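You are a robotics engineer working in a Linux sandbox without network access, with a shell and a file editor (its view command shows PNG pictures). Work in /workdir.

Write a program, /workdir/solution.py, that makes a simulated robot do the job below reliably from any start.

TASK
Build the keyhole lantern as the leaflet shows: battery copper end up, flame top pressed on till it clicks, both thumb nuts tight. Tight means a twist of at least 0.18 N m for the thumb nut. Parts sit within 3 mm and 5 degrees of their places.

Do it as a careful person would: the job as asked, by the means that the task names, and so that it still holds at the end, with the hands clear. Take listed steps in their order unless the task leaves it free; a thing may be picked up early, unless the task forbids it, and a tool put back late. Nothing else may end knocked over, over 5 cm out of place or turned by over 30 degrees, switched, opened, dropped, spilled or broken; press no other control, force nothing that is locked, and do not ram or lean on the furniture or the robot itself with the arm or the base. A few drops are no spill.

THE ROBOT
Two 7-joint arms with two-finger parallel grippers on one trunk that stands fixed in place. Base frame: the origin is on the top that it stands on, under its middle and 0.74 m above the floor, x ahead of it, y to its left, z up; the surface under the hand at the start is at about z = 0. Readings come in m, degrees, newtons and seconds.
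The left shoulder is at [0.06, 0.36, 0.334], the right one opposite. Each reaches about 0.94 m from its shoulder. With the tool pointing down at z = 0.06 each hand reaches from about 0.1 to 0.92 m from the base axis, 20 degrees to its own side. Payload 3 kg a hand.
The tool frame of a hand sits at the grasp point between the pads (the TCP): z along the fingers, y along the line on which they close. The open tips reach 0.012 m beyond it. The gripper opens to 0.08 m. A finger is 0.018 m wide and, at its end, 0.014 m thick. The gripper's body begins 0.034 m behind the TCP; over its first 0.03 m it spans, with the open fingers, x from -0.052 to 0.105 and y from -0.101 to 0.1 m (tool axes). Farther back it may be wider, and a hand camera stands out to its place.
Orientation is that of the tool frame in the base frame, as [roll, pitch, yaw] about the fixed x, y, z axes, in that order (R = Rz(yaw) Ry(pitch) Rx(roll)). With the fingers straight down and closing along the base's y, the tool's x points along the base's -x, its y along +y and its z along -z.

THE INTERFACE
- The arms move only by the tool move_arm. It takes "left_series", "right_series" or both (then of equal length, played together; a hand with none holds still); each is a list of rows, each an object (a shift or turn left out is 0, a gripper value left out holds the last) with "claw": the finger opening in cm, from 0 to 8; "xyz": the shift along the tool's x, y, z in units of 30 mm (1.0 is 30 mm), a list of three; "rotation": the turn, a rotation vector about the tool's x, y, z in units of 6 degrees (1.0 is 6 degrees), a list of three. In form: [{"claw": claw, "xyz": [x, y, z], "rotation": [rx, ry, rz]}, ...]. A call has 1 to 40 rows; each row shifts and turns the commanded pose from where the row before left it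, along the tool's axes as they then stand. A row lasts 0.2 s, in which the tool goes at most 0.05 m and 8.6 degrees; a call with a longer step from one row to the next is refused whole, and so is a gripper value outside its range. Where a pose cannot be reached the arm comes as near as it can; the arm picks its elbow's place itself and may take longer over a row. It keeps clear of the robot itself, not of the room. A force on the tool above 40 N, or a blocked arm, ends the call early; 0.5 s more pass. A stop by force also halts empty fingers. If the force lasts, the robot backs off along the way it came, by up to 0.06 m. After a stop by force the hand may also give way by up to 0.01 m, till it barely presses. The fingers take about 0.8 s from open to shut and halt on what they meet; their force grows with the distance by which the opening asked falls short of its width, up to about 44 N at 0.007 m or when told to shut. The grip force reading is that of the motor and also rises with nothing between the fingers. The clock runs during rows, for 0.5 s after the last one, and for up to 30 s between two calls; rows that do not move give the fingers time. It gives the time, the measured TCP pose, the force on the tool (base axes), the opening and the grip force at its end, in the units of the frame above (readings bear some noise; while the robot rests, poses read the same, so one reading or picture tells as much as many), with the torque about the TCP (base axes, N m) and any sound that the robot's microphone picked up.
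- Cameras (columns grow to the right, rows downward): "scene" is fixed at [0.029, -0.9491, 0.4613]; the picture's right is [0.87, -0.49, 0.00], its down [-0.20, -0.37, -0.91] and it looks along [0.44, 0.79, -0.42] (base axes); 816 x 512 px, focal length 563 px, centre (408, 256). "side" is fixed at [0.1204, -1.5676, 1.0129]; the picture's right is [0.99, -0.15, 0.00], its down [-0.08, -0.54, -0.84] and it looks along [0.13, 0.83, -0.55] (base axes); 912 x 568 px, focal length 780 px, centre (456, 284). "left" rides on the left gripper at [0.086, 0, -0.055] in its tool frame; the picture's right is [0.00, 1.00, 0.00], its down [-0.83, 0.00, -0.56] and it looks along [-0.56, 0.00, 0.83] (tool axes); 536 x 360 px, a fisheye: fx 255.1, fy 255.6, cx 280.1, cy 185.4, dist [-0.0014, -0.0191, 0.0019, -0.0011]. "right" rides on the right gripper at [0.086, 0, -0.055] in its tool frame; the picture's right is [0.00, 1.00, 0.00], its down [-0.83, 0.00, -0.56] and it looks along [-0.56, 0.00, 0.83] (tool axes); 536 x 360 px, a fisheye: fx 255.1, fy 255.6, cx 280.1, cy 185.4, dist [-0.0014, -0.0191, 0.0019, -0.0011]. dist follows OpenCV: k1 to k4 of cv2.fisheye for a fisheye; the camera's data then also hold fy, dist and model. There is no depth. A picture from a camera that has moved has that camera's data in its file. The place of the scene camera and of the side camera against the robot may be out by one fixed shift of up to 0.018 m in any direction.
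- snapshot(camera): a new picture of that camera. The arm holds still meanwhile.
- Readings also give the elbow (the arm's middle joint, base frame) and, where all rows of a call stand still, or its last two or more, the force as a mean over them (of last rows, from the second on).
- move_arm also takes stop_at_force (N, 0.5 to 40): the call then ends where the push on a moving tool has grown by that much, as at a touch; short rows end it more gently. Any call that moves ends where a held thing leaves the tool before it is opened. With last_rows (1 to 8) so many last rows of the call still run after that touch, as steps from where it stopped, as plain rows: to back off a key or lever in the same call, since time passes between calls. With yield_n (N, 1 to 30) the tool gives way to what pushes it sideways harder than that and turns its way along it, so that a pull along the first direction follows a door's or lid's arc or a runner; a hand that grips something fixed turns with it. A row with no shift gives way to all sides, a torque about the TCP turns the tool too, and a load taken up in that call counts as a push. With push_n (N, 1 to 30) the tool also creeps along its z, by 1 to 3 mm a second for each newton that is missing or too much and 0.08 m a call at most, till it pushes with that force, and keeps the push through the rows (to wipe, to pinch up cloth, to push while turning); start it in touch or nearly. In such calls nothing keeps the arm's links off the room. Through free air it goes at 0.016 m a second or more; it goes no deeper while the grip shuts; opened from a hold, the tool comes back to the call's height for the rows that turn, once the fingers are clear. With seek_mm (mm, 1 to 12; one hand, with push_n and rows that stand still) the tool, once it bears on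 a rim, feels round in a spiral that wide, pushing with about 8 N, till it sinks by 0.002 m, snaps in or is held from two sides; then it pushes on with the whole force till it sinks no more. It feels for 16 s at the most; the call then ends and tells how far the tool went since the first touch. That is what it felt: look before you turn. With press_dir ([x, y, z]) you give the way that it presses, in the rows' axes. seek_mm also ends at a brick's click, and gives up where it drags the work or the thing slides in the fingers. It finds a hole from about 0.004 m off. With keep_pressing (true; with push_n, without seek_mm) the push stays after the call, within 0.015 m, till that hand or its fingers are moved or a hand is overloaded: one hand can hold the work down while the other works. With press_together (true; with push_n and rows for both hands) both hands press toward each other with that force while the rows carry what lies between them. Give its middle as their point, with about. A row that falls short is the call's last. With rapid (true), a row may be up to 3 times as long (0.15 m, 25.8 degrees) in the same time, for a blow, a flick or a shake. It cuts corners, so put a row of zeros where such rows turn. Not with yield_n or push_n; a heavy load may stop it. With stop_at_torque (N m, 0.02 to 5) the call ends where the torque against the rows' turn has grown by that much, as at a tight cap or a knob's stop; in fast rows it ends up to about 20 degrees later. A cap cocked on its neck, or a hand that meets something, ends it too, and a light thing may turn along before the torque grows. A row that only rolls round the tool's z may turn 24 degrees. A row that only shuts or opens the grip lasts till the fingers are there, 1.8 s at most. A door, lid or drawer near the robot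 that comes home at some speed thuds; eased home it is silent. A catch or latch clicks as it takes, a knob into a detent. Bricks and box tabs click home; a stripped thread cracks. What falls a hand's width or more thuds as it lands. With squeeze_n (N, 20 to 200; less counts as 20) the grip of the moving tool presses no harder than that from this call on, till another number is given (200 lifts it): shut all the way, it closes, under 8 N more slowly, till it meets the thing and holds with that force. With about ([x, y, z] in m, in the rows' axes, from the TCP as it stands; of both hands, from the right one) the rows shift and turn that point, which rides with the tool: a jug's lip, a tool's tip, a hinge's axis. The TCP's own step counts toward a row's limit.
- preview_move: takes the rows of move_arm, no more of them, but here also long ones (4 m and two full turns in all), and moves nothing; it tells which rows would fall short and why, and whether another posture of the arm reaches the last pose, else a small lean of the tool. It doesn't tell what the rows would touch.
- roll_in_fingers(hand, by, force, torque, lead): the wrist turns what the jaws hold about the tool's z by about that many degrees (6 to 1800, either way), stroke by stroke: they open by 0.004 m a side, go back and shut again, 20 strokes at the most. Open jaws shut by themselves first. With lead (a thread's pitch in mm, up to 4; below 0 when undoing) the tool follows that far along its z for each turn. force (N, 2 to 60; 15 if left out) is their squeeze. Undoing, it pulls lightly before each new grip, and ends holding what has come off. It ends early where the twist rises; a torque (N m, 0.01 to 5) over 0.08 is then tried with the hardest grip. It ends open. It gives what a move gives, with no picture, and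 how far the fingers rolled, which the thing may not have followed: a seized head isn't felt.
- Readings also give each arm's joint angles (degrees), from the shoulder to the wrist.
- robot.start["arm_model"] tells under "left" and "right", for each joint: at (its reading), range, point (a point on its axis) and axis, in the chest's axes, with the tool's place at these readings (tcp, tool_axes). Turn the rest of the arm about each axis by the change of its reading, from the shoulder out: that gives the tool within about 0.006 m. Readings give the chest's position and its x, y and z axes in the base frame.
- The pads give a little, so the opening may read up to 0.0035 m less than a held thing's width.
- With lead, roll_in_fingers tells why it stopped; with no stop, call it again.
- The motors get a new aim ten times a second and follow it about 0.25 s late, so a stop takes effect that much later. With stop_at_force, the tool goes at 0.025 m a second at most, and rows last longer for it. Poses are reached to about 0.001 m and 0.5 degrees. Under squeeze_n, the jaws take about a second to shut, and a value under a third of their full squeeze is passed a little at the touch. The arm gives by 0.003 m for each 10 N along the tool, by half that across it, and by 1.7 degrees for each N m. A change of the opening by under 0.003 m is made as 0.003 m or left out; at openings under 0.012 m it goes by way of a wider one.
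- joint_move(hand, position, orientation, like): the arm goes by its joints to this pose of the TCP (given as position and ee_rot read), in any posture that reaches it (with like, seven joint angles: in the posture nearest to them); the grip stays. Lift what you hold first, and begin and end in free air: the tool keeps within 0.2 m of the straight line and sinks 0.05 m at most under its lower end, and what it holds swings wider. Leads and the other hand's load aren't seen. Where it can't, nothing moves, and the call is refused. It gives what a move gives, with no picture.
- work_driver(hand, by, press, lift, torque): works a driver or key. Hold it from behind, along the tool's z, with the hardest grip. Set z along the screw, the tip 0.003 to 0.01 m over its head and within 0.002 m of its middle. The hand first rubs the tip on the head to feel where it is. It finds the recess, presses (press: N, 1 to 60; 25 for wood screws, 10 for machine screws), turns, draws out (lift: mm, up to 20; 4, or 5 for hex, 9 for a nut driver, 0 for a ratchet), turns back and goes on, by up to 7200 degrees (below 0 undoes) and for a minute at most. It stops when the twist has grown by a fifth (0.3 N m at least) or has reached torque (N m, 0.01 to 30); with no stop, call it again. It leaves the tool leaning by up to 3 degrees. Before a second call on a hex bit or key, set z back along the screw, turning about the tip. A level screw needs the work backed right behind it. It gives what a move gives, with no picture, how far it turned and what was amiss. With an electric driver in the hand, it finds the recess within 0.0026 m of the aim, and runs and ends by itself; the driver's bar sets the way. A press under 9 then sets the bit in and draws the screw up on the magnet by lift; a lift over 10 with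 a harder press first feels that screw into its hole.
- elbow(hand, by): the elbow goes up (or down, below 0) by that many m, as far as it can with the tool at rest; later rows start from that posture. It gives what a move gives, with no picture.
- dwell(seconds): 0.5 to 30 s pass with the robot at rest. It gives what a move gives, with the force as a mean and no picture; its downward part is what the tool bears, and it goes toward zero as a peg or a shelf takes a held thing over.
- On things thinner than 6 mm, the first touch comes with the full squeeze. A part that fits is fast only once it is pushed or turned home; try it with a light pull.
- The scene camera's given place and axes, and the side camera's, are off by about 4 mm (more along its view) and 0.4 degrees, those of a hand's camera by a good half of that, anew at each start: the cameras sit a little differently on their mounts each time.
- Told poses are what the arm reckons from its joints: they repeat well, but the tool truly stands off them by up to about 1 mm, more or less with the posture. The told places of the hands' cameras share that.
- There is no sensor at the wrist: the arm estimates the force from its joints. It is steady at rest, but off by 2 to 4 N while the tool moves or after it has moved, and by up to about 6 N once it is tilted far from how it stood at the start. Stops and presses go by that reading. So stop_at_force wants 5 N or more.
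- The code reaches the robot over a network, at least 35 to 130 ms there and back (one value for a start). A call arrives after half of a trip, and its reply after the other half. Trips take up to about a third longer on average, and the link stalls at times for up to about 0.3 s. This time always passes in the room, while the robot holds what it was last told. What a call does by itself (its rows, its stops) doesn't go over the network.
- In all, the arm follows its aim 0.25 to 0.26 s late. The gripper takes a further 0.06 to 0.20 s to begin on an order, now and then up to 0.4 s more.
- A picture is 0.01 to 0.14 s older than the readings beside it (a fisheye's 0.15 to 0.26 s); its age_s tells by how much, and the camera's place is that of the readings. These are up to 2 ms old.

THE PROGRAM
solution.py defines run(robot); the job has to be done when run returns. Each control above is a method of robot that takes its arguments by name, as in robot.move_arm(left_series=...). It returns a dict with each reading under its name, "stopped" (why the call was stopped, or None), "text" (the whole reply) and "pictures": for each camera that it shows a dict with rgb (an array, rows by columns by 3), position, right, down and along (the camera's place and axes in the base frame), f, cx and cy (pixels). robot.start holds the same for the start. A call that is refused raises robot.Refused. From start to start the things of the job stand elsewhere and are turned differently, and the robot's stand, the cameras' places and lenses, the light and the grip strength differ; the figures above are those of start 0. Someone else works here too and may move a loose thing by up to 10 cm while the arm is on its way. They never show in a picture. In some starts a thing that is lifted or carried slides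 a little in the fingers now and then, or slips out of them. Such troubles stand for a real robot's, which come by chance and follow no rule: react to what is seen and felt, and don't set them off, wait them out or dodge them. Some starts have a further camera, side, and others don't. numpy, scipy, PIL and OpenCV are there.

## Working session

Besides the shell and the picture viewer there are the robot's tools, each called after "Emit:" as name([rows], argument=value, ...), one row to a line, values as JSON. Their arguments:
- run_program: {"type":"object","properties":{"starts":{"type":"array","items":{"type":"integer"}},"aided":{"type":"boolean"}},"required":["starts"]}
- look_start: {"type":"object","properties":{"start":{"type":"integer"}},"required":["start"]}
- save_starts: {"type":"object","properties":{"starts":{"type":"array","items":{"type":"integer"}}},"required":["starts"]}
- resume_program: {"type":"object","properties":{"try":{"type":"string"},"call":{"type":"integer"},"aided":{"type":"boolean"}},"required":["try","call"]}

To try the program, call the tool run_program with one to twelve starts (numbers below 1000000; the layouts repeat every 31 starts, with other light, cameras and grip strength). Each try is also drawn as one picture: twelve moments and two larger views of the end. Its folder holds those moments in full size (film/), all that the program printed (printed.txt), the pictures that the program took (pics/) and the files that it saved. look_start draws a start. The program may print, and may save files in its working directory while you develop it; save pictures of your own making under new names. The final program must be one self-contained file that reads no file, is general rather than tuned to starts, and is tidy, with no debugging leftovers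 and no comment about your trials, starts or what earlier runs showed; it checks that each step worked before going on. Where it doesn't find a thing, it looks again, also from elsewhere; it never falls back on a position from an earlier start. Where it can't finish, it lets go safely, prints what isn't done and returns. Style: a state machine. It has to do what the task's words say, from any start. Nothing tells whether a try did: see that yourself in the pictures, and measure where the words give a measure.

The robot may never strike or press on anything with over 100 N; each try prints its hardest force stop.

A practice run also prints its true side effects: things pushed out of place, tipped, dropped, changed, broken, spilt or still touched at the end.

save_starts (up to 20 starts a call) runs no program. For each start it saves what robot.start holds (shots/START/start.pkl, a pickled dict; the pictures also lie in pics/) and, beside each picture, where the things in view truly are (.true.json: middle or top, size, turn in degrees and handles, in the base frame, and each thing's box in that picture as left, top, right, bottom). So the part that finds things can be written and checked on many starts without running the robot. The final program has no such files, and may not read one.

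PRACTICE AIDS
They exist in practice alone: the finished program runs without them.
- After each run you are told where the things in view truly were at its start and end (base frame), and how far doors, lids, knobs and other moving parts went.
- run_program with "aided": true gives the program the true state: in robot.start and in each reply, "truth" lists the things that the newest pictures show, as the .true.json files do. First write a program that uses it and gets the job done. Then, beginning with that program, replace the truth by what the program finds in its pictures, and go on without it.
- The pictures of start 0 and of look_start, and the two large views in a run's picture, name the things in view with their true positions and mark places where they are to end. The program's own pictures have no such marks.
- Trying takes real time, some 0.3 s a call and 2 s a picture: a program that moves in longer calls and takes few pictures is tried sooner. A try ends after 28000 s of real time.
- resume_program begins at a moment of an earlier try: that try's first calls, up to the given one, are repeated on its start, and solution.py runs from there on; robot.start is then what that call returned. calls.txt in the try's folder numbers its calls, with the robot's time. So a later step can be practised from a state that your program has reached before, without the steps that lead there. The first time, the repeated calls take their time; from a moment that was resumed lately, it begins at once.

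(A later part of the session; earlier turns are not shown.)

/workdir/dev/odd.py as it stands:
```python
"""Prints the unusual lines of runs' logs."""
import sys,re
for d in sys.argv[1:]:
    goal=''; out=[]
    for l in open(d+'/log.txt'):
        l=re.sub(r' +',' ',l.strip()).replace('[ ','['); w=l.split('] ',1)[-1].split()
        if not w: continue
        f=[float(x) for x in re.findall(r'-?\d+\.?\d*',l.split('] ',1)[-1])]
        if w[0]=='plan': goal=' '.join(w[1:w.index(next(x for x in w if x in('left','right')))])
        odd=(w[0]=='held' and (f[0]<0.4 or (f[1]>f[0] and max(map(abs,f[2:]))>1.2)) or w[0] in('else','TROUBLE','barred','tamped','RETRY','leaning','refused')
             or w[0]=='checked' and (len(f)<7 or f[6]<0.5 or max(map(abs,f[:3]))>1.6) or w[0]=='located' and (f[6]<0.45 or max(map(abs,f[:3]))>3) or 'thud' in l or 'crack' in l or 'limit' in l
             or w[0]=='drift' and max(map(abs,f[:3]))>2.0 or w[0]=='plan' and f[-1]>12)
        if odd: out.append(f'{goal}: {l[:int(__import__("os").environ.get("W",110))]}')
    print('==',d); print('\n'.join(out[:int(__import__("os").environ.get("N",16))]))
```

Emit:
run_program(starts=[1,12,17,6,2,4,8,10,13,14,15,16])

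```text
start 1: the program ran to its end; ended at 1655 s after 1049 calls; force stops 0; side effects: none; picture: runs/037_start1/film.png
truly, at the start (base frame, m): grooved post middle [0.444, 0.402, 0.084], turned -102.0 degrees; lantern panel middle [0.391, 0.272, 0.072], turned -102.0 degrees; grooved post middle [0.522, 0.385, 0.084], turned -102.0 degrees; lantern panel middle [0.432, 0.263, 0.072], turned -102.0 degrees; grooved post middle [0.431, 0.344, 0.084], turned -102.0 degrees; lantern panel middle [0.473, 0.254, 0.072], turned -102.0 degrees; grooved post middle [0.509, 0.327, 0.084], turned -102.0 degrees; lantern panel middle [0.514, 0.245, 0.072], turned -102.0 degrees; candle dish middle [0.146, 0.088, 0.008], turned -22.0 degrees; candle body middle [0.247, -0.312, 0.021], turned -162.0 degrees; battery middle [0.079, -0.095, 0.025], turned 30.0 degrees; amber tube middle [0.258, -0.129, 0.049], turned 125.0 degrees; lantern roof middle [0.392, -0.169, 0.015], turned -95.0 degrees; lantern handle middle [0.477, 0.08, 0.027], turned -108.0 degrees; flame top middle [0.184, -0.102, 0.02], turned 56.0 degrees; thumb nut middle [0.079, -0.048, 0.009], turned 159.0 degrees
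truly, at the end (base frame, m): 
grasp: stopped in row 6 (left hand): the held thing left the tool; the commanded pose is now the measured one
choose: no way found to bring the thumb nut 2
choose: no way found to bring the thumb nut 2
choose: no way found to bring the thumb nut 2
choose: no way found to bring the thumb nut 2
choose: no way found to bring the thumb nut 2
choose: no way found to bring the thumb nut 2
choose: no way found to bring the thumb nut 2
choose: no way found to bring the thumb nut 2
choose: no way found to bring the thumb nut 2
Not done: thumb nut 1, thumb nut 2

start 12: the program ran to its end; ended at 1396 s after 849 calls; force stops 0; side effects: none; picture: runs/037_start12/film.png
truly, at the start (base frame, m): grooved post middle [0.361, 0.399, 0.084], turned -93.0 degrees; lantern panel middle [0.33, 0.262, 0.072], turned -93.0 degrees; grooved post middle [0.441, 0.395, 0.084], turned -93.0 degrees; lantern panel middle [0.372, 0.259, 0.072], turned -93.0 degrees; grooved post middle [0.358, 0.339, 0.084], turned -93.0 degrees; lantern panel middle [0.414, 0.257, 0.072], turned -93.0 degrees; grooved post middle [0.438, 0.335, 0.084], turned -93.0 degrees; lantern panel middle [0.456, 0.255, 0.072], turned -93.0 degrees; candle dish middle [0.013, -0.111, 0.008], turned -141.0 degrees; candle body middle [0.117, -0.105, 0.021], turned -25.0 degrees; battery middle [0.129, -0.044, 0.025], turned -49.0 degrees; amber tube middle [0.273, -0.154, 0.049], turned -27.0 degrees; lantern roof middle [0.418, -0.158, 0.015], turned -83.0 degrees; lantern handle middle [0.444, 0.088, 0.027], turned -85.0 degrees; flame top middle [0.498, -0.304, 0.02], turned -113.0 degrees; thumb nut middle [0.074, -0.225, 0.009], turned 154.0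 degrees
truly, at the end (base frame, m): grooved post middle [0.257, 0.009, 0.08], turned 2.0 degrees; lantern panel middle [0.301, 0.106, 0.086], turned 2.0 degrees; grooved post middle [0.348, 0.107, 0.08], turned -178.0 degrees; lantern panel middle [0.35, 0.06, 0.086], turned -88.0 degrees; grooved post middle [0.254, 0.104, 0.08], turned -88.0 degrees; lantern panel middle [0.256, 0.057, 0.086], turned -89.0 degrees; grooved post middle [0.351, 0.013, 0.08], turned 92.0 degrees; lantern panel middle [0.304, 0.011, 0.086], turned -178.0 degrees; candle dish middle [0.302, 0.058, 0.026], turned -44.0 degrees; candle body middle [0.302, 0.059, 0.043], turned -68.0 degrees; battery middle [0.302, 0.059, 0.051], turned -2.0 degrees; amber tube middle [0.303, 0.059, 0.077], turned -18.0 degrees; lantern roof middle [0.302, 0.059, 0.166], turned -88.0 degrees; lantern handle middle [0.302, 0.058, 0.191], turned -88.0 degrees; flame top middle [0.302, 0.059, 0.084], turned -133.0 degrees; thumb nut middle [0.3, 0.136, 0.18], turned -39.0 degrees
The lantern is built.

start 17: the program ran to its end; ended at 1292 s after 794 calls; force stops 0; side effects: none; picture: runs/037_start17/film.png
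truly, at the start (base frame, m): grooved post middle [0.331, 0.358, 0.084], turned -82.0 degrees; lantern panel middle [0.327, 0.217, 0.072], turned -82.0 degrees; grooved post middle [0.41, 0.369, 0.084], turned -82.0 degrees; lantern panel middle [0.368, 0.223, 0.072], turned -82.0 degrees; grooved post middle [0.339, 0.298, 0.084], turned -82.0 degrees; lantern panel middle [0.41, 0.228, 0.072], turned -82.0 degrees; grooved post middle [0.418, 0.309, 0.084], turned -82.0 degrees; lantern panel middle [0.452, 0.234, 0.072], turned -82.0 degrees; candle dish middle [0.465, -0.349, 0.008], turned -77.0 degrees; candle body middle [0.188, -0.035, 0.021], turned 76.0 degrees; battery middle [0.184, -0.39, 0.007], turned -106.0 degrees; amber tube middle [0.276, -0.205, 0.049], turned 139.0 degrees; lantern roof middle [0.463, -0.173, 0.015], turned -84.0 degrees; lantern handle middle [0.462, 0.066, 0.027], turned -75.0 degrees; flame top middle [0.338, -0.42, 0.02], turned -63.0 degrees; thumb nut middle [0.177, 0.052, 0.009], turned -35.0 degrees
truly, at the end (base frame, m): grooved post middle [0.267, -0.017, 0.08], turned 5.0 degrees; lantern panel middle [0.305, 0.081, 0.086], turned 6.0 degrees; grooved post middle [0.352, 0.086, 0.08], turned -175.0 degrees; lantern panel middle [0.356, 0.038, 0.086], turned -84.0 degrees; grooved post middle [0.258, 0.077, 0.08], turned -85.0 degrees; lantern panel middle [0.263, 0.03, 0.086], turned -84.0 degrees; grooved post middle [0.361, -0.008, 0.08], turned 96.0 degrees; lantern panel middle [0.315, -0.013, 0.086], turned -174.0 degrees; candle dish middle [0.31, 0.035, 0.026], turned -19.0 degrees; candle body middle [0.31, 0.035, 0.043], turned 14.0 degrees; battery middle [0.311, 0.035, 0.051], turned -109.0 degrees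; amber tube middle [0.311, 0.035, 0.077], turned 152.0 degrees; lantern roof middle [0.31, 0.035, 0.166], turned -84.0 degrees; lantern handle middle [0.309, 0.034, 0.191], turned -84.0 degrees; flame top middle [0.31, 0.035, 0.084], turned -162.0 degrees; thumb nut middle [0.317, -0.043, 0.18], turned 66.0 degrees
The lantern is built.

start 6: the program ran to its end; ended at 4037 s after 2120 calls; force stops 1, the hardest at 40 N; side effects: none; picture: runs/037_start6/film.png
truly, at the start (base frame, m): grooved post middle [0.392, 0.371, 0.084], turned -95.0 degrees; lantern panel middle [0.357, 0.234, 0.072], turned -95.0 degrees; grooved post middle [0.471, 0.364, 0.084], turned -95.0 degrees; lantern panel middle [0.398, 0.231, 0.072], turned -95.0 degrees; grooved post middle [0.386, 0.311, 0.084], turned -95.0 degrees; lantern panel middle [0.44, 0.227, 0.072], turned -95.0 degrees; grooved post middle [0.466, 0.304, 0.084], turned -95.0 degrees; lantern panel middle [0.482, 0.223, 0.072], turned -95.0 degrees; candle dish middle [0.161, 0.069, 0.008], turned 37.0 degrees; candle body middle [0.147, -0.244, 0.021], turned 149.0 degrees; battery middle [0.336, -0.227, 0.025], turned 105.0 degrees; amber tube middle [0.135, -0.02, 0.049], turned -90.0 degrees; lantern roof middle [0.462, -0.413, 0.015], turned 37.0 degrees; lantern handle middle [0.452, -0.042, 0.027], turned 96.0 degrees; flame top middle [0.208, -0.203, 0.02], turned -1.0 degrees; thumb nut middle [0.293, -0.333, 0.009], turned -82.0 degrees
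truly, at the end (base frame, m): grooved post middle [0.361, -0.043, 0.08], turned 90.0 degrees; lantern panel middle [0.361, 0.004, 0.086], turned -89.0 degrees; grooved post middle [0.267, -0.044, 0.08], turned 0.0 degrees; lantern panel middle [0.313, 0.05, 0.086], turned 0.0 degrees; grooved post middle [0.36, 0.051, 0.08], turned -179.0 degrees; lantern panel middle [0.267, 0.003, 0.086], turned -90.0 degrees; grooved post middle [0.266, 0.05, 0.08], turned -90.0 degrees; lantern panel middle [0.313, -0.044, 0.086], turned -180.0 degrees; candle dish middle [0.313, 0.004, 0.026], turned 113.0 degrees; candle body middle [0.313, 0.004, 0.043], turned 159.0 degrees; amber tube middle [0.313, 0.003, 0.077], turned -14.0 degrees; lantern roof middle [0.314, 0.003, 0.166], turned 90.0 degrees; lantern handle middle [0.313, 0.004, 0.191], turned 90.0 degrees; flame top middle [0.313, 0.004, 0.084], turned -1.0 degrees; thumb nut middle [0.313, 0.082, 0.18], turned -156.0 degrees; thumb nut middle [0.314, -0.074, 0.18], turned 14.0 degrees
tighten: the thumb nut 1 does not get tight
tighten: the thumb nut 1 does not get tight
tighten: the thumb nut 1 does not get tight
tighten: the thumb nut 1 does not get tight
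tighten: the thumb nut 1 does not get tight
tighten: the thumb nut 1 does not get tight
tighten: the thumb nut 1 does not get tight
tighten: the thumb nut 1 does not get tight
tighten: the thumb nut 1 does not get tight
tighten: the thumb nut 1 does not get tight
The lantern is built.

start 2: the program ran to its end; ended at 1229 s after 806 calls; force stops 0; side effects: none; picture: runs/037_start2/film.png
truly, at the start (base frame, m): grooved post middle [0.32, 0.472, 0.084], turned -77.0 degrees; lantern panel middle [0.328, 0.331, 0.072], turned -77.0 degrees; grooved post middle [0.398, 0.489, 0.084], turned -77.0 degrees; lantern panel middle [0.369, 0.34, 0.072], turned -77.0 degrees; grooved post middle [0.333, 0.413, 0.084], turned -77.0 degrees; lantern panel middle [0.41, 0.35, 0.072], turned -77.0 degrees; grooved post middle [0.411, 0.431, 0.084], turned -77.0 degrees; lantern panel middle [0.451, 0.359, 0.072], turned -77.0 degrees; candle dish middle [0.185, 0.107, 0.008], turned -82.0 degrees; candle body middle [0.404, -0.269, 0.021], turned 47.0 degrees; battery middle [0.222, -0.124, 0.025], turned 168.0 degrees; amber tube middle [0.111, -0.143, 0.049], turned -103.0 degrees; lantern roof middle [0.439, -0.083, 0.015], turned -68.0 degrees; lantern handle middle [0.406, 0.134, 0.027], turned -87.0 degrees; flame top middle [0.501, -0.267, 0.02], turned 172.0 degrees; thumb nut middle [0.207, -0.036, 0.009], turned 1.0 degrees
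truly, at the end (base frame, m): grooved post middle [0.258, 0.091, 0.08], turned 8.0 degrees; lantern panel middle [0.304, 0.097, 0.086], turned 8.0 degrees; grooved post middle [0.352, 0.105, 0.08], turned 98.0 degrees; lantern panel middle [0.292, 0.191, 0.086], turned 8.0 degrees; grooved post middle [0.245, 0.185, 0.08], turned -82.0 degrees; lantern panel middle [0.345, 0.151, 0.086], turned -82.0 degrees; grooved post middle [0.338, 0.198, 0.08], turned -172.0 degrees; lantern panel middle [0.251, 0.138, 0.086], turned 98.0 degrees; candle dish middle [0.299, 0.145, 0.026], turned 38.0 degrees; candle body middle [0.299, 0.146, 0.043], turned -65.0 degrees; battery middle [0.299, 0.145, 0.051], turned 119.0 degrees; amber tube middle [0.298, 0.146, 0.077], turned -176.0 degrees; lantern roof middle [0.298, 0.145, 0.166], turned -81.0 degrees; lantern handle middle [0.299, 0.144, 0.191], turned -81.0 degrees; thumb nut middle [0.309, 0.067, 0.18], turned 77.0 degrees; thumb nut middle [0.287, 0.222, 0.18], turned -143.0 degrees
approach: the candle body is not where it was
The lantern is built.

start 4: the program ran to its end; ended at 1303 s after 853 calls; force stops 0; side effects: none; picture: runs/037_start4/film.png
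truly, at the start (base frame, m): grooved post middle [0.405, 0.455, 0.084], turned -94.0 degrees; lantern panel middle [0.372, 0.318, 0.072], turned -94.0 degrees; grooved post middle [0.484, 0.449, 0.084], turned -94.0 degrees; lantern panel middle [0.414, 0.315, 0.072], turned -94.0 degrees; grooved post middle [0.4, 0.395, 0.084], turned -94.0 degrees; lantern panel middle [0.456, 0.312, 0.072], turned -94.0 degrees; grooved post middle [0.48, 0.39, 0.084], turned -94.0 degrees; lantern panel middle [0.498, 0.309, 0.072], turned -94.0 degrees; candle dish middle [0.295, -0.322, 0.008], turned -25.0 degrees; candle body middle [0.105, 0.072, 0.021], turned -135.0 degrees; battery middle [0.323, -0.074, 0.025], turned 57.0 degrees; amber tube middle [0.134, -0.08, 0.049], turned -20.0 degrees; lantern roof middle [0.429, -0.163, 0.015], turned -99.0 degrees; lantern handle middle [0.451, 0.097, 0.027], turned -92.0 degrees; flame top middle [0.38, -0.3, 0.02], turned -95.0 degrees; thumb nut middle [0.208, -0.082, 0.009], turned 52.0 degrees
truly, at the end (base frame, m): grooved post middle [0.366, 0.12, 0.08], turned 177.0 degrees; lantern panel middle [0.27, 0.077, 0.086], turned -93.0 degrees; grooved post middle [0.267, 0.03, 0.08], turned -3.0 degrees; lantern panel middle [0.364, 0.073, 0.086], turned -93.0 degrees; grooved post middle [0.361, 0.026, 0.08], turned 87.0 degrees; lantern panel middle [0.32, 0.122, 0.086], turned 177.0 degrees; grooved post middle [0.272, 0.124, 0.08], turned -93.0 degrees; lantern panel middle [0.315, 0.028, 0.086], turned 177.0 degrees; candle body middle [0.318, 0.075, 0.043], turned -124.0 degrees; battery middle [0.318, 0.075, 0.051], turned 47.0 degrees; amber tube middle [0.318, 0.075, 0.077], turned 68.0 degrees; lantern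 roof middle [0.316, 0.076, 0.166], turned 87.0 degrees; lantern handle middle [0.316, 0.076, 0.191], turned -93.0 degrees; thumb nut middle [0.313, -0.003, 0.18], turned 106.0 degrees; thumb nut middle [0.321, 0.153, 0.18], turned 115.0 degrees
grasp: stopped in row 4 (right hand): the held thing left the tool; the commanded pose is now the measured one
The lantern is built.

start 8: the program ran to its end; ended at 1930 s after 1248 calls; force stops 0; side effects: none; picture: runs/037_start8/film.png
truly, at the start (base frame, m): grooved post middle [0.358, 0.276, 0.084], turned -85.0 degrees; lantern panel middle [0.348, 0.135, 0.072], turned -85.0 degrees; grooved post middle [0.437, 0.284, 0.084], turned -85.0 degrees; lantern panel middle [0.39, 0.139, 0.072], turned -85.0 degrees; grooved post middle [0.363, 0.216, 0.084], turned -85.0 degrees; lantern panel middle [0.431, 0.143, 0.072], turned -85.0 degrees; grooved post middle [0.443, 0.224, 0.084], turned -85.0 degrees; lantern panel middle [0.473, 0.147, 0.072], turned -85.0 degrees; candle dish middle [0.179, -0.21, 0.008], turned 115.0 degrees; candle body middle [0.29, -0.309, 0.021], turned -168.0 degrees; battery middle [0.208, -0.463, 0.025], turned 149.0 degrees; amber tube middle [0.484, -0.408, 0.049], turned 18.0 degrees; lantern roof middle [0.415, -0.262, 0.015], turned -89.0 degrees; lantern handle middle [0.399, -0.031, 0.027], turned -83.0 degrees; flame top middle [0.282, -0.392, 0.02], turned -107.0 degrees; thumb nut middle [0.462, -0.125, 0.009], turned -59.0 degrees
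truly, at the end (base frame, m): grooved post middle [0.339, -0.004, 0.08], turned -179.0 degrees; lantern panel middle [0.292, -0.004, 0.086], turned 0.0 degrees; grooved post middle [0.34, -0.098, 0.08], turned 90.0 degrees; lantern panel middle [0.34, -0.051, 0.086], turned -89.0 degrees; grooved post middle [0.246, -0.098, 0.08], turned 1.0 degrees; lantern panel middle [0.246, -0.051, 0.086], turned -90.0 degrees; grooved post middle [0.245, -0.004, 0.08], turned -90.0 degrees; lantern panel middle [0.294, -0.098, 0.086], turned -180.0 degrees; candle dish middle [0.293, -0.051, 0.026], turned -12.0 degrees; candle body middle [0.293, -0.051, 0.043], turned 50.0 degrees; battery middle [0.293, -0.051, 0.051], turned -91.0 degrees; amber tube middle [0.293, -0.051, 0.077], turned 26.0 degrees; lantern roof middle [0.292, -0.051, 0.167], turned -90.0 degrees; lantern handle middle [0.292, -0.051, 0.191], turned -90.0 degrees; flame top middle [0.293, -0.051, 0.084], turned -2.0 degrees; thumb nut middle [0.467, -0.461, 0.009], turned 177.0 degrees
grasp: stopped in row 9 (right hand): the held thing left the tool; the commanded pose is now the measured one
grasp: stopped in row 5 (right hand): the held thing left the tool; the commanded pose is now the measured one
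carry: stopped (right hand): the held thing left the tool; the commanded pose is now the measured one
grasp: stopped in row 4 (right hand): the held thing left the tool; the commanded pose is now the measured one
grasp: stopped in row 6 (right hand): the held thing left the tool; the commanded pose is now the measured one
choose: no way found to bring the thumb nut 2
choose: no way found to bring the thumb nut 2
choose: no way found to bring the thumb nut 2
choose: no way found to bring the thumb nut 2
choose: no way found to bring the thumb nut 2
choose: no way found to bring the thumb nut 2
choose: no way found to bring the thumb nut 2
choose: no way found to bring the thumb nut 2
Not done: thumb nut 1, thumb nut 2

start 10: the program ran to its end; ended at 1297 s after 821 calls; force stops 0; side effects: none; picture: runs/037_start10/film.png
truly, at the start (base frame, m): grooved post middle [0.358, 0.447, 0.084], turned -83.0 degrees; lantern panel middle [0.351, 0.306, 0.072], turned -83.0 degrees; grooved post middle [0.438, 0.456, 0.084], turned -83.0 degrees; lantern panel middle [0.393, 0.311, 0.072], turned -83.0 degrees; grooved post middle [0.365, 0.387, 0.084], turned -83.0 degrees; lantern panel middle [0.435, 0.316, 0.072], turned -83.0 degrees; grooved post middle [0.445, 0.396, 0.084], turned -83.0 degrees; lantern panel middle [0.477, 0.32, 0.072], turned -83.0 degrees; candle body middle [0.361, -0.435, 0.021], turned 53.0 degrees; battery middle [0.185, -0.044, 0.025], turned 112.0 degrees; amber tube middle [0.388, -0.314, 0.049], turned 28.0 degrees; lantern roof middle [0.434, -0.137, 0.015], turned -86.0 degrees; lantern handle middle [0.453, 0.089, 0.027], turned -65.0 degrees; flame top middle [0.261, -0.082, 0.02], turned 97.0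 degrees; thumb nut middle [0.21, -0.321, 0.009], turned -98.0 degrees; thumb nut middle [0.122, 0.09, 0.009], turned 46.0 degrees
truly, at the end (base frame, m): grooved post middle [0.261, 0.121, 0.08], turned -89.0 degrees; lantern panel middle [0.262, 0.074, 0.086], turned -89.0 degrees; grooved post middle [0.357, 0.028, 0.08], turned 91.0 degrees; lantern panel middle [0.357, 0.075, 0.086], turned -89.0 degrees; grooved post middle [0.262, 0.027, 0.08], turned 0.0 degrees; lantern panel middle [0.309, 0.121, 0.086], turned 0.0 degrees; grooved post middle [0.355, 0.122, 0.08], turned -179.0 degrees; lantern panel middle [0.31, 0.027, 0.086], turned 1.0 degrees; candle body middle [0.308, 0.073, 0.043], turned 165.0 degrees; battery middle [0.308, 0.073, 0.051], turned 82.0 degrees; amber tube middle [0.309, 0.073, 0.077], turned -54.0 degrees; lantern roof middle [0.309, 0.074, 0.166], turned -89.0 degrees; lantern handle middle [0.309, 0.074, 0.191], turned -89.0 degrees; flame top middle [0.308, 0.073, 0.084], turned -166.0 degrees; thumb nut middle [0.308, 0.152, 0.18], turned 25.0 degrees; thumb nut middle [0.31, -0.004, 0.18], turned 37.0 degrees
The lantern is built.

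start 13: the program ran to its end; ended at 1545 s after 1045 calls; force stops 0; side effects: none; picture: runs/037_start13/film.png
truly, at the start (base frame, m): grooved post middle [0.484, 0.55, 0.084], turned -105.0 degrees; lantern panel middle [0.425, 0.422, 0.072], turned -105.0 degrees; grooved post middle [0.561, 0.53, 0.084], turned -105.0 degrees; lantern panel middle [0.466, 0.411, 0.072], turned -105.0 degrees; grooved post middle [0.468, 0.493, 0.084], turned -105.0 degrees; lantern panel middle [0.506, 0.4, 0.072], turned -105.0 degrees; grooved post middle [0.545, 0.472, 0.084], turned -105.0 degrees; lantern panel middle [0.547, 0.389, 0.072], turned -105.0 degrees; candle dish middle [0.221, -0.019, 0.008], turned -99.0 degrees; candle body middle [0.389, -0.208, 0.021], turned -175.0 degrees; battery middle [0.159, -0.178, 0.025], turned -134.0 degrees; amber tube middle [0.301, -0.039, 0.049], turned -13.0 degrees; lantern roof middle [0.436, -0.058, 0.015], turned -99.0 degrees; lantern handle middle [0.492, 0.14, 0.027], turned -82.0 degrees; flame top middle [0.259, -0.194, 0.02], turned 22.0 degrees; thumb nut middle [0.228, -0.251, 0.009], turned 160.0 degrees
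truly, at the end (base frame, m): grooved post middle [0.396, 0.221, 0.08], turned 170.0 degrees; lantern panel middle [0.296, 0.191, 0.086], turned 80.0 degrees; grooved post middle [0.304, 0.236, 0.08], turned -100.0 degrees; lantern panel middle [0.35, 0.229, 0.086], turned 170.0 degrees; grooved post middle [0.288, 0.144, 0.08], turned -9.0 degrees; lantern panel middle [0.389, 0.175, 0.086], turned -99.0 degrees; grooved post middle [0.381, 0.128, 0.08], turned 81.0 degrees; lantern panel middle [0.334, 0.136, 0.086], turned -9.0 degrees; candle dish middle [0.343, 0.182, 0.026], turned 101.0 degrees; candle body middle [0.343, 0.182, 0.043], turned 153.0 degrees; battery middle [0.343, 0.182, 0.051], turned -118.0 degrees; amber tube middle [0.343, 0.183, 0.077], turned 61.0 degrees; lantern roof middle [0.343, 0.182, 0.167], turned 81.0 degrees; lantern handle middle [0.342, 0.182, 0.191], turned 81.0 degrees; flame top middle [0.343, 0.182, 0.084], turned 80.0 degrees; thumb nut middle [0.228, -0.207, 0.009], turned -163.0 degrees
approach: the candle body is not where it was
grasp: stopped in row 4 (left hand): the held thing left the tool; the commanded pose is now the measured one
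grasp: stopped in row 5 (left hand): the held thing left the tool; the commanded pose is now the measured one
choose: no way found to bring the thumb nut 2
choose: no way found to bring the thumb nut 2
choose: no way found to bring the thumb nut 2
choose: no way found to bring the thumb nut 2
choose: no way found to bring the thumb nut 2
choose: no way found to bring the thumb nut 2
choose: no way found to bring the thumb nut 2
choose: no way found to bring the thumb nut 2
choose: no way found to bring the thumb nut 2
Not done: thumb nut 1, thumb nut 2

start 14: the program ran to its end; ended at 1306 s after 787 calls; force stops 0; side effects: none; picture: runs/037_start14/film.png
truly, at the start (base frame, m): grooved post middle [0.31, 0.334, 0.084], turned -81.0 degrees; lantern panel middle [0.31, 0.193, 0.072], turned -81.0 degrees; grooved post middle [0.389, 0.347, 0.084], turned -81.0 degrees; lantern panel middle [0.352, 0.2, 0.072], turned -81.0 degrees; grooved post middle [0.32, 0.275, 0.084], turned -81.0 degrees; lantern panel middle [0.393, 0.207, 0.072], turned -81.0 degrees; grooved post middle [0.399, 0.288, 0.084], turned -81.0 degrees; lantern panel middle [0.435, 0.213, 0.072], turned -81.0 degrees; candle dish middle [0.14, 0.031, 0.008], turned 113.0 degrees; candle body middle [0.347, -0.267, 0.021], turned 153.0 degrees; battery middle [0.2, -0.346, 0.025], turned -47.0 degrees; amber tube middle [0.288, -0.396, 0.049], turned 57.0 degrees; lantern roof middle [0.468, -0.188, 0.015], turned -82.0 degrees; lantern handle middle [0.441, 0.02, 0.027], turned -95.0 degrees; flame top middle [0.425, -0.344, 0.02], turned 133.0 degrees; thumb nut middle [0.371, -0.361, 0.009], turned 175.0 degrees
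truly, at the end (base frame, m): grooved post middle [0.273, -0.048, 0.08], turned 10.0 degrees; lantern panel middle [0.265, -0.001, 0.086], turned -80.0 degrees; grooved post middle [0.366, -0.031, 0.08], turned 101.0 degrees; lantern panel middle [0.357, 0.015, 0.086], turned -80.0 degrees; grooved post middle [0.257, 0.045, 0.08], turned -80.0 degrees; lantern panel middle [0.303, 0.053, 0.086], turned 9.0 degrees; grooved post middle [0.349, 0.061, 0.08], turned -169.0 degrees; lantern panel middle [0.32, -0.039, 0.086], turned 10.0 degrees; candle dish middle [0.312, 0.008, 0.026], turned 93.0 degrees; candle body middle [0.311, 0.008, 0.043], turned -106.0 degrees; battery middle [0.311, 0.009, 0.051], turned 114.0 degrees; amber tube middle [0.311, 0.007, 0.077], turned -39.0 degrees; lantern roof middle [0.311, 0.007, 0.166], turned -80.0 degrees; lantern handle middle [0.31, 0.007, 0.191], turned -80.0 degrees; flame top middle [0.311, 0.008, 0.084], turned 166.0 degrees; thumb nut middle [0.325, -0.07, 0.18], turned 76.0 degrees
The lantern is built.

start 15: the program ran to its end; ended at 1379 s after 852 calls; force stops 0; side effects: none; picture: runs/037_start15/film.png
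truly, at the start (base frame, m): grooved post middle [0.358, 0.431, 0.084], turned -91.0 degrees; lantern panel middle [0.332, 0.293, 0.072], turned -91.0 degrees; grooved post middle [0.438, 0.43, 0.084], turned -91.0 degrees; lantern panel middle [0.374, 0.292, 0.072], turned -91.0 degrees; grooved post middle [0.357, 0.371, 0.084], turned -91.0 degrees; lantern panel middle [0.416, 0.291, 0.072], turned -91.0 degrees; grooved post middle [0.437, 0.37, 0.084], turned -91.0 degrees; lantern panel middle [0.458, 0.29, 0.072], turned -91.0 degrees; candle dish middle [0.156, 0.022, 0.008], turned -8.0 degrees; candle body middle [0.18, -0.093, 0.021], turned -151.0 degrees; battery middle [0.115, -0.249, 0.025], turned -19.0 degrees; amber tube middle [0.239, -0.347, 0.049], turned 1.0 degrees; lantern roof middle [0.422, -0.172, 0.015], turned -90.0 degrees; lantern handle middle [0.416, 0.065, 0.027], turned -102.0 degrees; flame top middle [0.163, -0.188, 0.02], turned -16.0 degrees; thumb nut middle [0.312, -0.113, 0.009], turned 2.0 degrees
truly, at the end (base frame, m): grooved post middle [0.252, -0.003, 0.08], turned -1.0 degrees; lantern panel middle [0.3, -0.003, 0.086], turned 0.0 degrees; grooved post middle [0.347, 0.091, 0.08], turned 179.0 degrees; lantern panel middle [0.347, 0.043, 0.086], turned -90.0 degrees; grooved post middle [0.252, 0.091, 0.08], turned -91.0 degrees; lantern panel middle [0.3, 0.091, 0.086], turned 0.0 degrees; grooved post middle [0.346, -0.004, 0.08], turned 90.0 degrees; lantern panel middle [0.252, 0.044, 0.086], turned -90.0 degrees; candle dish middle [0.3, 0.043, 0.026], turned 0.0 degrees; candle body middle [0.3, 0.043, 0.043], turned -130.0 degrees; battery middle [0.3, 0.043, 0.051], turned 17.0 degrees; amber tube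 middle [0.3, 0.044, 0.077], turned 46.0 degrees; lantern roof middle [0.3, 0.044, 0.166], turned -90.0 degrees; lantern handle middle [0.298, 0.044, 0.191], turned -90.0 degrees; flame top middle [0.3, 0.043, 0.084], turned -9.0 degrees; thumb nut middle [0.299, -0.034, 0.18], turned 10.0 degrees
approach: the candle body is not where it was
The lantern is built.

start 16: the program ran to its end; ended at 1175 s after 781 calls; force stops 0; side effects: none; picture: runs/037_start16/film.png
truly, at the start (base frame, m): grooved post middle [0.446, 0.397, 0.084], turned -104.0 degrees; lantern panel middle [0.391, 0.267, 0.072], turned -104.0 degrees; grooved post middle [0.524, 0.378, 0.084], turned -104.0 degrees; lantern panel middle [0.432, 0.257, 0.072], turned -104.0 degrees; grooved post middle [0.432, 0.339, 0.084], turned -104.0 degrees; lantern panel middle [0.472, 0.247, 0.072], turned -104.0 degrees; grooved post middle [0.51, 0.32, 0.084], turned -104.0 degrees; lantern panel middle [0.513, 0.237, 0.072], turned -104.0 degrees; candle dish middle [0.19, 0.055, 0.008], turned 147.0 degrees; candle body middle [0.337, -0.277, 0.021], turned 41.0 degrees; battery middle [0.137, -0.006, 0.025], turned 126.0 degrees; amber tube middle [0.246, -0.107, 0.049], turned 153.0 degrees; lantern roof middle [0.406, -0.146, 0.015], turned -101.0 degrees; lantern handle middle [0.454, 0.056, 0.027], turned 94.0 degrees; flame top middle [0.471, -0.298, 0.02], turned 73.0 degrees; thumb nut middle [0.272, -0.22, 0.009], turned 77.0 degrees
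truly, at the end (base frame, m): grooved post middle [0.291, 0.147, 0.08], turned -100.0 degrees; lantern panel middle [0.376, 0.085, 0.086], turned -100.0 degrees; grooved post middle [0.275, 0.055, 0.08], turned -10.0 degrees; lantern panel middle [0.338, 0.139, 0.086], turned 170.0 degrees; grooved post middle [0.367, 0.038, 0.08], turned 80.0 degrees; lantern panel middle [0.283, 0.101, 0.086], turned -100.0 degrees; grooved post middle [0.384, 0.131, 0.08], turned 171.0 degrees; lantern panel middle [0.321, 0.046, 0.086], turned 170.0 degrees; candle dish middle [0.33, 0.093, 0.026], turned -178.0 degrees; candle body middle [0.33, 0.093, 0.043], turned 114.0 degrees; battery middle [0.33, 0.093, 0.051], turned 138.0 degrees; amber tube middle [0.331, 0.093, 0.077], turned 151.0 degrees; lantern roof middle [0.33, 0.093, 0.166], turned -100.0 degrees; lantern handle middle [0.33, 0.093, 0.191], turned 80.0 degrees; flame top middle [0.33, 0.093, 0.084], turned 153.0 degrees; thumb nut middle [0.343, 0.17, 0.18], turned 75.0 degrees
approach: the amber tube is not where it was
The lantern is built.
```

```bash
cd /workdir; for s in 1 8 13 4; do echo == $s; N=40 W=200 python3 dev/odd.py runs/037_start$s | head -40; done
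```

```text
== 1
== runs/037_start1
flame top: [198 359s] RETRY flame top
handle: [297 518s] held 0.35 0.28 [-0. 0.02 0. ]
handle: [301 522s] held 0.38 0.30 [-0. -0.02 0. ]
handle: [307 529s] checked [0.66 2. 0. -0.07 0.03 0.32] 0.89
thumb nut: [716 1156s] said: move_arm heard: thud
thumb nut: [716 1156s] TROUBLE stopped in row 6 (left hand): the held thing left the tool; the commanded pose is now the measured one
thumb nut: [753 1205s] TROUBLE no way found to bring the thumb nut 2
thumb nut: [790 1266s] TROUBLE no way found to bring the thumb nut 2
thumb nut: [827 1320s] TROUBLE no way found to bring the thumb nut 2
thumb nut: [863 1372s] TROUBLE no way found to bring the thumb nut 2
thumb nut: [900 1429s] TROUBLE no way found to bring the thumb nut 2
thumb nut: [937 1483s] TROUBLE no way found to bring the thumb nut 2
thumb nut: [973 1534s] TROUBLE no way found to bring the thumb nut 2
thumb nut: [1010 1590s] TROUBLE no way found to bring the thumb nut 2
thumb nut: [1047 1644s] TROUBLE no way found to bring the thumb nut 2
== 8
== runs/037_start8
dish: [75 136s] else 0.52 0.52 [-0.2 -0.19 0.58 -0.54 -0.31 0. ]
battery: [149 270s] said: move_arm heard: thud
battery: [149 270s] TROUBLE stopped in row 9 (right hand): the held thing left the tool; the commanded pose is now the measured one
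battery: [201 350s] TROUBLE stopped in row 5 (right hand): the held thing left the tool; the commanded pose is now the measured one
flame top: [353 576s] RETRY flame top
handle: [386 630s] held 0.31 0.48 [0.02 -3.75 -0.72]
post 4: [542 865s] held 0.53 0.54 [0.01 0.17 1.31]
post 4: [548 873s] RETRY post
post 4: [557 884s] else 0.53 0.54 [-0.08 -0.33 0.32 -0.2 -0.06 -0.25]
panel 3: [642 1010s] held 0.3 0.45 [-0. 0.6 0. ]
panel 4: [671 1051s] held 0.18 0.53 [-0.01 -9.81 -0. ]
thumb nut: [700 1106s] said: joint_move heard: thud
thumb nut: [700 1106s] TROUBLE stopped (right hand): the held thing left the tool; the commanded pose is now the measured one
roof: [758 1191s] held 0.18 0.50 [0.02 -9.46 0.94]
thumb nut 2: [895 1407s] TROUBLE stopped in row 4 (right hand): the held thing left the tool; the commanded pose is now the measured one
thumb nut 2: [945 1477s] TROUBLE stopped in row 6 (right hand): the held thing left the tool; the commanded pose is now the measured one
thumb nut 2: [982 1526s] TROUBLE no way found to bring the thumb nut 2
thumb nut 2: [1021 1588s] TROUBLE no way found to bring the thumb nut 2
thumb nut 2: [1058 1642s] TROUBLE no way found to bring the thumb nut 2
thumb nut 2: [1094 1694s] TROUBLE no way found to bring the thumb nut 2
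thumb nut 2: [1133 1754s] TROUBLE no way found to bring the thumb nut 2
thumb nut 2: [1170 1808s] TROUBLE no way found to bring the thumb nut 2
thumb nut 2: [1206 1859s] TROUBLE no way found to bring the thumb nut 2
thumb nut 2: [1245 1918s] TROUBLE no way found to bring the thumb nut 2
== 13
== runs/037_start13
candle body: [81 146s] leaning 0.0 0.0 (388.2,-208.0,0.3) yaw -30.0 lean 6.0
candle body: [81 146s] located [0. 0. 0. 0. -0. -0.] 0.0
candle body: [81 146s] TROUBLE the candle body is not where it was
candle body: [118 192s] leaning 0.02 0.02 (388.6,-206.7,0.6) yaw -30.0 lean 6.3
post 3: [340 521s] leaning 0.52 0.52 (468.2,493.0,12.4) yaw -104.3 lean 0.1
post 3: [347 529s] TROUBLE stopped in row 4 (left hand): the held thing left the tool; the commanded pose is now the measured one
thumb nut 2: [714 1051s] TROUBLE stopped in row 5 (left hand): the held thing left the tool; the commanded pose is now the measured one
thumb nut 2: [751 1097s] TROUBLE no way found to bring the thumb nut 2
thumb nut 2: [787 1156s] TROUBLE no way found to bring the thumb nut 2
thumb nut 2: [824 1210s] TROUBLE no way found to bring the thumb nut 2
thumb nut 2: [860 1261s] TROUBLE no way found to bring the thumb nut 2
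thumb nut 2: [896 1316s] TROUBLE no way found to bring the thumb nut 2
thumb nut 2: [933 1370s] TROUBLE no way found to bring the thumb nut 2
thumb nut 2: [969 1422s] TROUBLE no way found to bring the thumb nut 2
thumb nut 2: [1006 1479s] TROUBLE no way found to bring the thumb nut 2
thumb nut 2: [1043 1533s] TROUBLE no way found to bring the thumb nut 2
== 4
== runs/037_start4
flame top: [218 347s] RETRY flame top
amber tube: [253 396s] RETRY amber tube
panel 1: [432 638s] held 0.2 0.63 [-0. -5.81 -0. ]
panel 4: [526 771s] held 0.35 0.72 [-0.01 -6.58 0. ]
handle: [581 848s] TROUBLE stopped in row 4 (right hand): the held thing left the tool; the commanded pose is now the measured one
```

```bash
cd /workdir && for s in 1 8 13; do echo == $s; grep -E "search thumb|plan thumb|merits" runs/037_start$s/log.txt | sed -E "s/merits.*(\('thumb nut', [0-9.]+\)).*/merits \1/" | cut -c1-150 | tail -n +3 | head -24; done; ls runs/037_start13/pics | tail -5; ls runs/037_start13
```

```text
== 1
[42 57s] search thumb nut 0.78 (109.1,-224.3,-0.2) yaw -0.0 lean 0.0
[42 57s] search thumb nut 0.0 None
[42 57s] search thumb nut 0.75 (79.1,-48.1,-0.2) yaw -0.0 lean 0.0
[579 904s] plan thumb nut left (109.2,-224.4,17.3) yaw 75.0 lean 157.5 3.7
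[614 969s] plan thumb nut 1 right (340.6,-199.6,16.1) yaw -22.5 lean 172.5 0.9
[698 1120s] plan thumb nut left (79.2,-48.2,17.7) yaw -67.5 lean 150.0 9.8
[753 1205s] merits [('rack', np.float64(0.87)), ('tray', np.float64(0.85)), ('block', np.float64(0.93))]
[753 1205s] search thumb nut 0.0 None
[753 1205s] search thumb nut 0.51 (62.2,-66.4,-0.2) yaw -0.0 lean 0.0
[753 1205s] search thumb nut 0.65 (59.0,-67.1,16.4) yaw -120.0 lean 180.0
[790 1266s] merits [('rack', np.float64(0.88)), ('tray', np.float64(0.9)), ('block', np.float64(0.9)), ('thumb nut', np.float64(0.67))]
[827 1320s] merits [('rack', np.float64(0.88)), ('tray', np.float64(0.76)), ('block', np.float64(0.92)), ('thumb nut', np.float64(0.65))]
[863 1372s] merits [('rack', np.float64(0.87)), ('tray', np.float64(0.83)), ('block', np.float64(0.92)), ('thumb nut', np.float64(0.63))]
[900 1429s] merits [('rack', np.float64(0.88)), ('tray', np.float64(0.9)), ('block', np.float64(0.89)), ('thumb nut', np.float64(0.66))]
[937 1483s] merits [('rack', np.float64(0.87)), ('tray', np.float64(0.75)), ('block', np.float64(0.9)), ('thumb nut', np.float64(0.64))]
[973 1534s] merits [('rack', np.float64(0.87)), ('tray', np.float64(0.83)), ('block', np.float64(0.91)), ('thumb nut', np.float64(0.65))]
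[1010 1590s] merits [('rack', np.float64(0.88)), ('tray', np.float64(0.89)), ('block', np.float64(0.9)), ('thumb nut', np.float64(0.67))]
[1047 1644s] merits [('rack', np.float64(0.89)), ('tray', np.float64(0.78)), ('block', np.float64(0.92)), ('thumb nut', np.float64(0.65))]
== 8
[42 60s] search thumb nut 0.78 (351.8,-532.4,-0.2) yaw -0.0 lean 0.0
[42 60s] search thumb nut 0.0 None
[42 60s] search thumb nut 0.67 (461.2,-125.4,-0.2) yaw -0.0 lean 0.0
[42 60s] search thumb nut 0.45 (462.7,-125.7,16.5) yaw 36.0 lean 180.0
[186 318s] merits [('rack', np.float64(0.71)), ('post', np.float64(0.71)), ('panel', np.float64(0.66)), ('panel', np.float64(0.66)), ('panel', np.floa
[238 399s] merits [('rack', np.float64(0.7)), ('post', np.float64(0.72)), ('panel', np.float64(0.68)), ('panel', np.float64(0.66)), ('panel', np.float
[682 1069s] plan thumb nut right (461.3,-125.2,16.0) yaw -172.5 lean 165.0 2.1
[736 1153s] merits [('rack', np.float64(0.8)), ('roof', np.float64(0.76)), ('tray', np.float64(0.82)), ('block', np.float64(0.88)), ('thumb nut', np.f
[736 1153s] search thumb nut 0.0 None
[736 1153s] search thumb nut 0.73 (526.0,-491.4,-0.1) yaw -0.0 lean 0.0
[799 1246s] plan thumb nut 1 right (352.1,-532.5,14.0) yaw 172.5 lean 180.0 1.0
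[882 1390s] plan thumb nut 2 right (526.2,-491.3,14.9) yaw 172.5 lean 180.0 4.6
[932 1456s] merits [('rack', np.float64(0.8)), ('tray', np.float64(0.84)), ('block', np.float64(0.88))]
[932 1456s] search thumb nut 0.0 None
[932 1456s] search thumb nut 0.74 (523.5,-487.6,-0.1) yaw -0.0 lean 0.0
[932 1456s] plan thumb nut 2 right (522.9,-488.4,14.9) yaw 172.5 lean 180.0 4.6
[982 1526s] merits [('rack', np.float64(0.81)), ('tray', np.float64(0.86)), ('block', np.float64(0.87))]
[982 1526s] search thumb nut 0.0 None
[982 1526s] search thumb nut 0.59 (466.1,-462.1,0.0) yaw 0.0 lean 0.0
[982 1526s] search thumb nut 0.68 (466.2,-462.7,16.3) yaw -60.0 lean 180.0
[1021 1588s] merits [('rack', np.float64(0.81)), ('tray', np.float64(0.84)), ('block', np.float64(0.85)), ('thumb nut', np.float64(0.61))]
[1058 1642s] merits [('rack', np.float64(0.72)), ('tray', np.float64(0.76)), ('block', np.float64(0.9)), ('thumb nut', np.float64(0.64))]
[1094 1694s] merits [('rack', np.float64(0.78)), ('tray', np.float64(0.82)), ('block', np.float64(0.86)), ('thumb nut', np.float64(0.67))]
[1133 1754s] merits [('rack', np.float64(0.82)), ('tray', np.float64(0.85)), ('block', np.float64(0.85)), ('thumb nut', np.float64(0.6))]
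== 13
[42 56s] search thumb nut 0.78 (227.3,-250.3,0.2) yaw 0.0 lean 0.0
[42 56s] search thumb nut 0.0 None
[42 56s] search thumb nut 0.76 (213.5,58.3,-0.3) yaw -0.0 lean 0.0
[118 192s] merits [('rack', np.float64(0.88)), ('panel', np.float64(0.82)), ('panel', np.float64(0.79)), ('panel', np.float64(0.78)), ('panel', np.flo
[383 571s] merits [('rack', np.float64(0.87)), ('panel', np.float64(0.81)), ('panel', np.float64(0.78)), ('panel', np.float64(0.77)), ('panel', np.flo
[619 896s] plan thumb nut 1 right (213.4,58.2,14.1) yaw -172.5 lean 180.0 1.3
[695 1021s] plan thumb nut 2 left (227.7,-250.6,15.9) yaw 52.5 lean 172.5 2.4
[751 1097s] merits [('rack', np.float64(0.94)), ('tray', np.float64(0.75)), ('block', np.float64(0.9))]
[751 1097s] search thumb nut 0.0 None
[751 1097s] search thumb nut 0.58 (227.7,-206.7,0.1) yaw 0.0 lean 0.0
[751 1097s] search thumb nut 0.69 (227.7,-206.7,16.5) yaw -12.0 lean 180.0
[787 1156s] merits [('rack', np.float64(0.9)), ('tray', np.float64(0.79)), ('block', np.float64(0.86)), ('thumb nut', np.float64(0.68))]
[824 1210s] merits [('rack', np.float64(0.87)), ('tray', np.float64(0.76)), ('block', np.float64(0.81)), ('thumb nut', np.float64(0.68))]
[860 1261s] merits [('rack', np.float64(0.94)), ('tray', np.float64(0.72)), ('block', np.float64(0.9)), ('thumb nut', np.float64(0.68))]
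[896 1316s] merits [('rack', np.float64(0.9)), ('tray', np.float64(0.8)), ('block', np.float64(0.87)), ('thumb nut', np.float64(0.69))]
[933 1370s] merits [('rack', np.float64(0.86)), ('tray', np.float64(0.76)), ('block', np.float64(0.82)), ('thumb nut', np.float64(0.68))]
[969 1422s] merits [('rack', np.float64(0.93)), ('tray', np.float64(0.72)), ('block', np.float64(0.91)), ('thumb nut', np.float64(0.7))]
[1006 1479s] merits [('rack', np.float64(0.91)), ('tray', np.float64(0.81)), ('block', np.float64(0.86)), ('thumb nut', np.float64(0.69))]
[1043 1533s] merits [('rack', np.float64(0.87)), ('tray', np.float64(0.75)), ('block', np.float64(0.82)), ('thumb nut', np.float64(0.68))]
988_right.png
992_right.json
992_right.png
998_left.json
998_left.png
calls.txt
film
film.png
log.txt
looks.pkl
pics
printed.txt
solution.py
states.pkl
```

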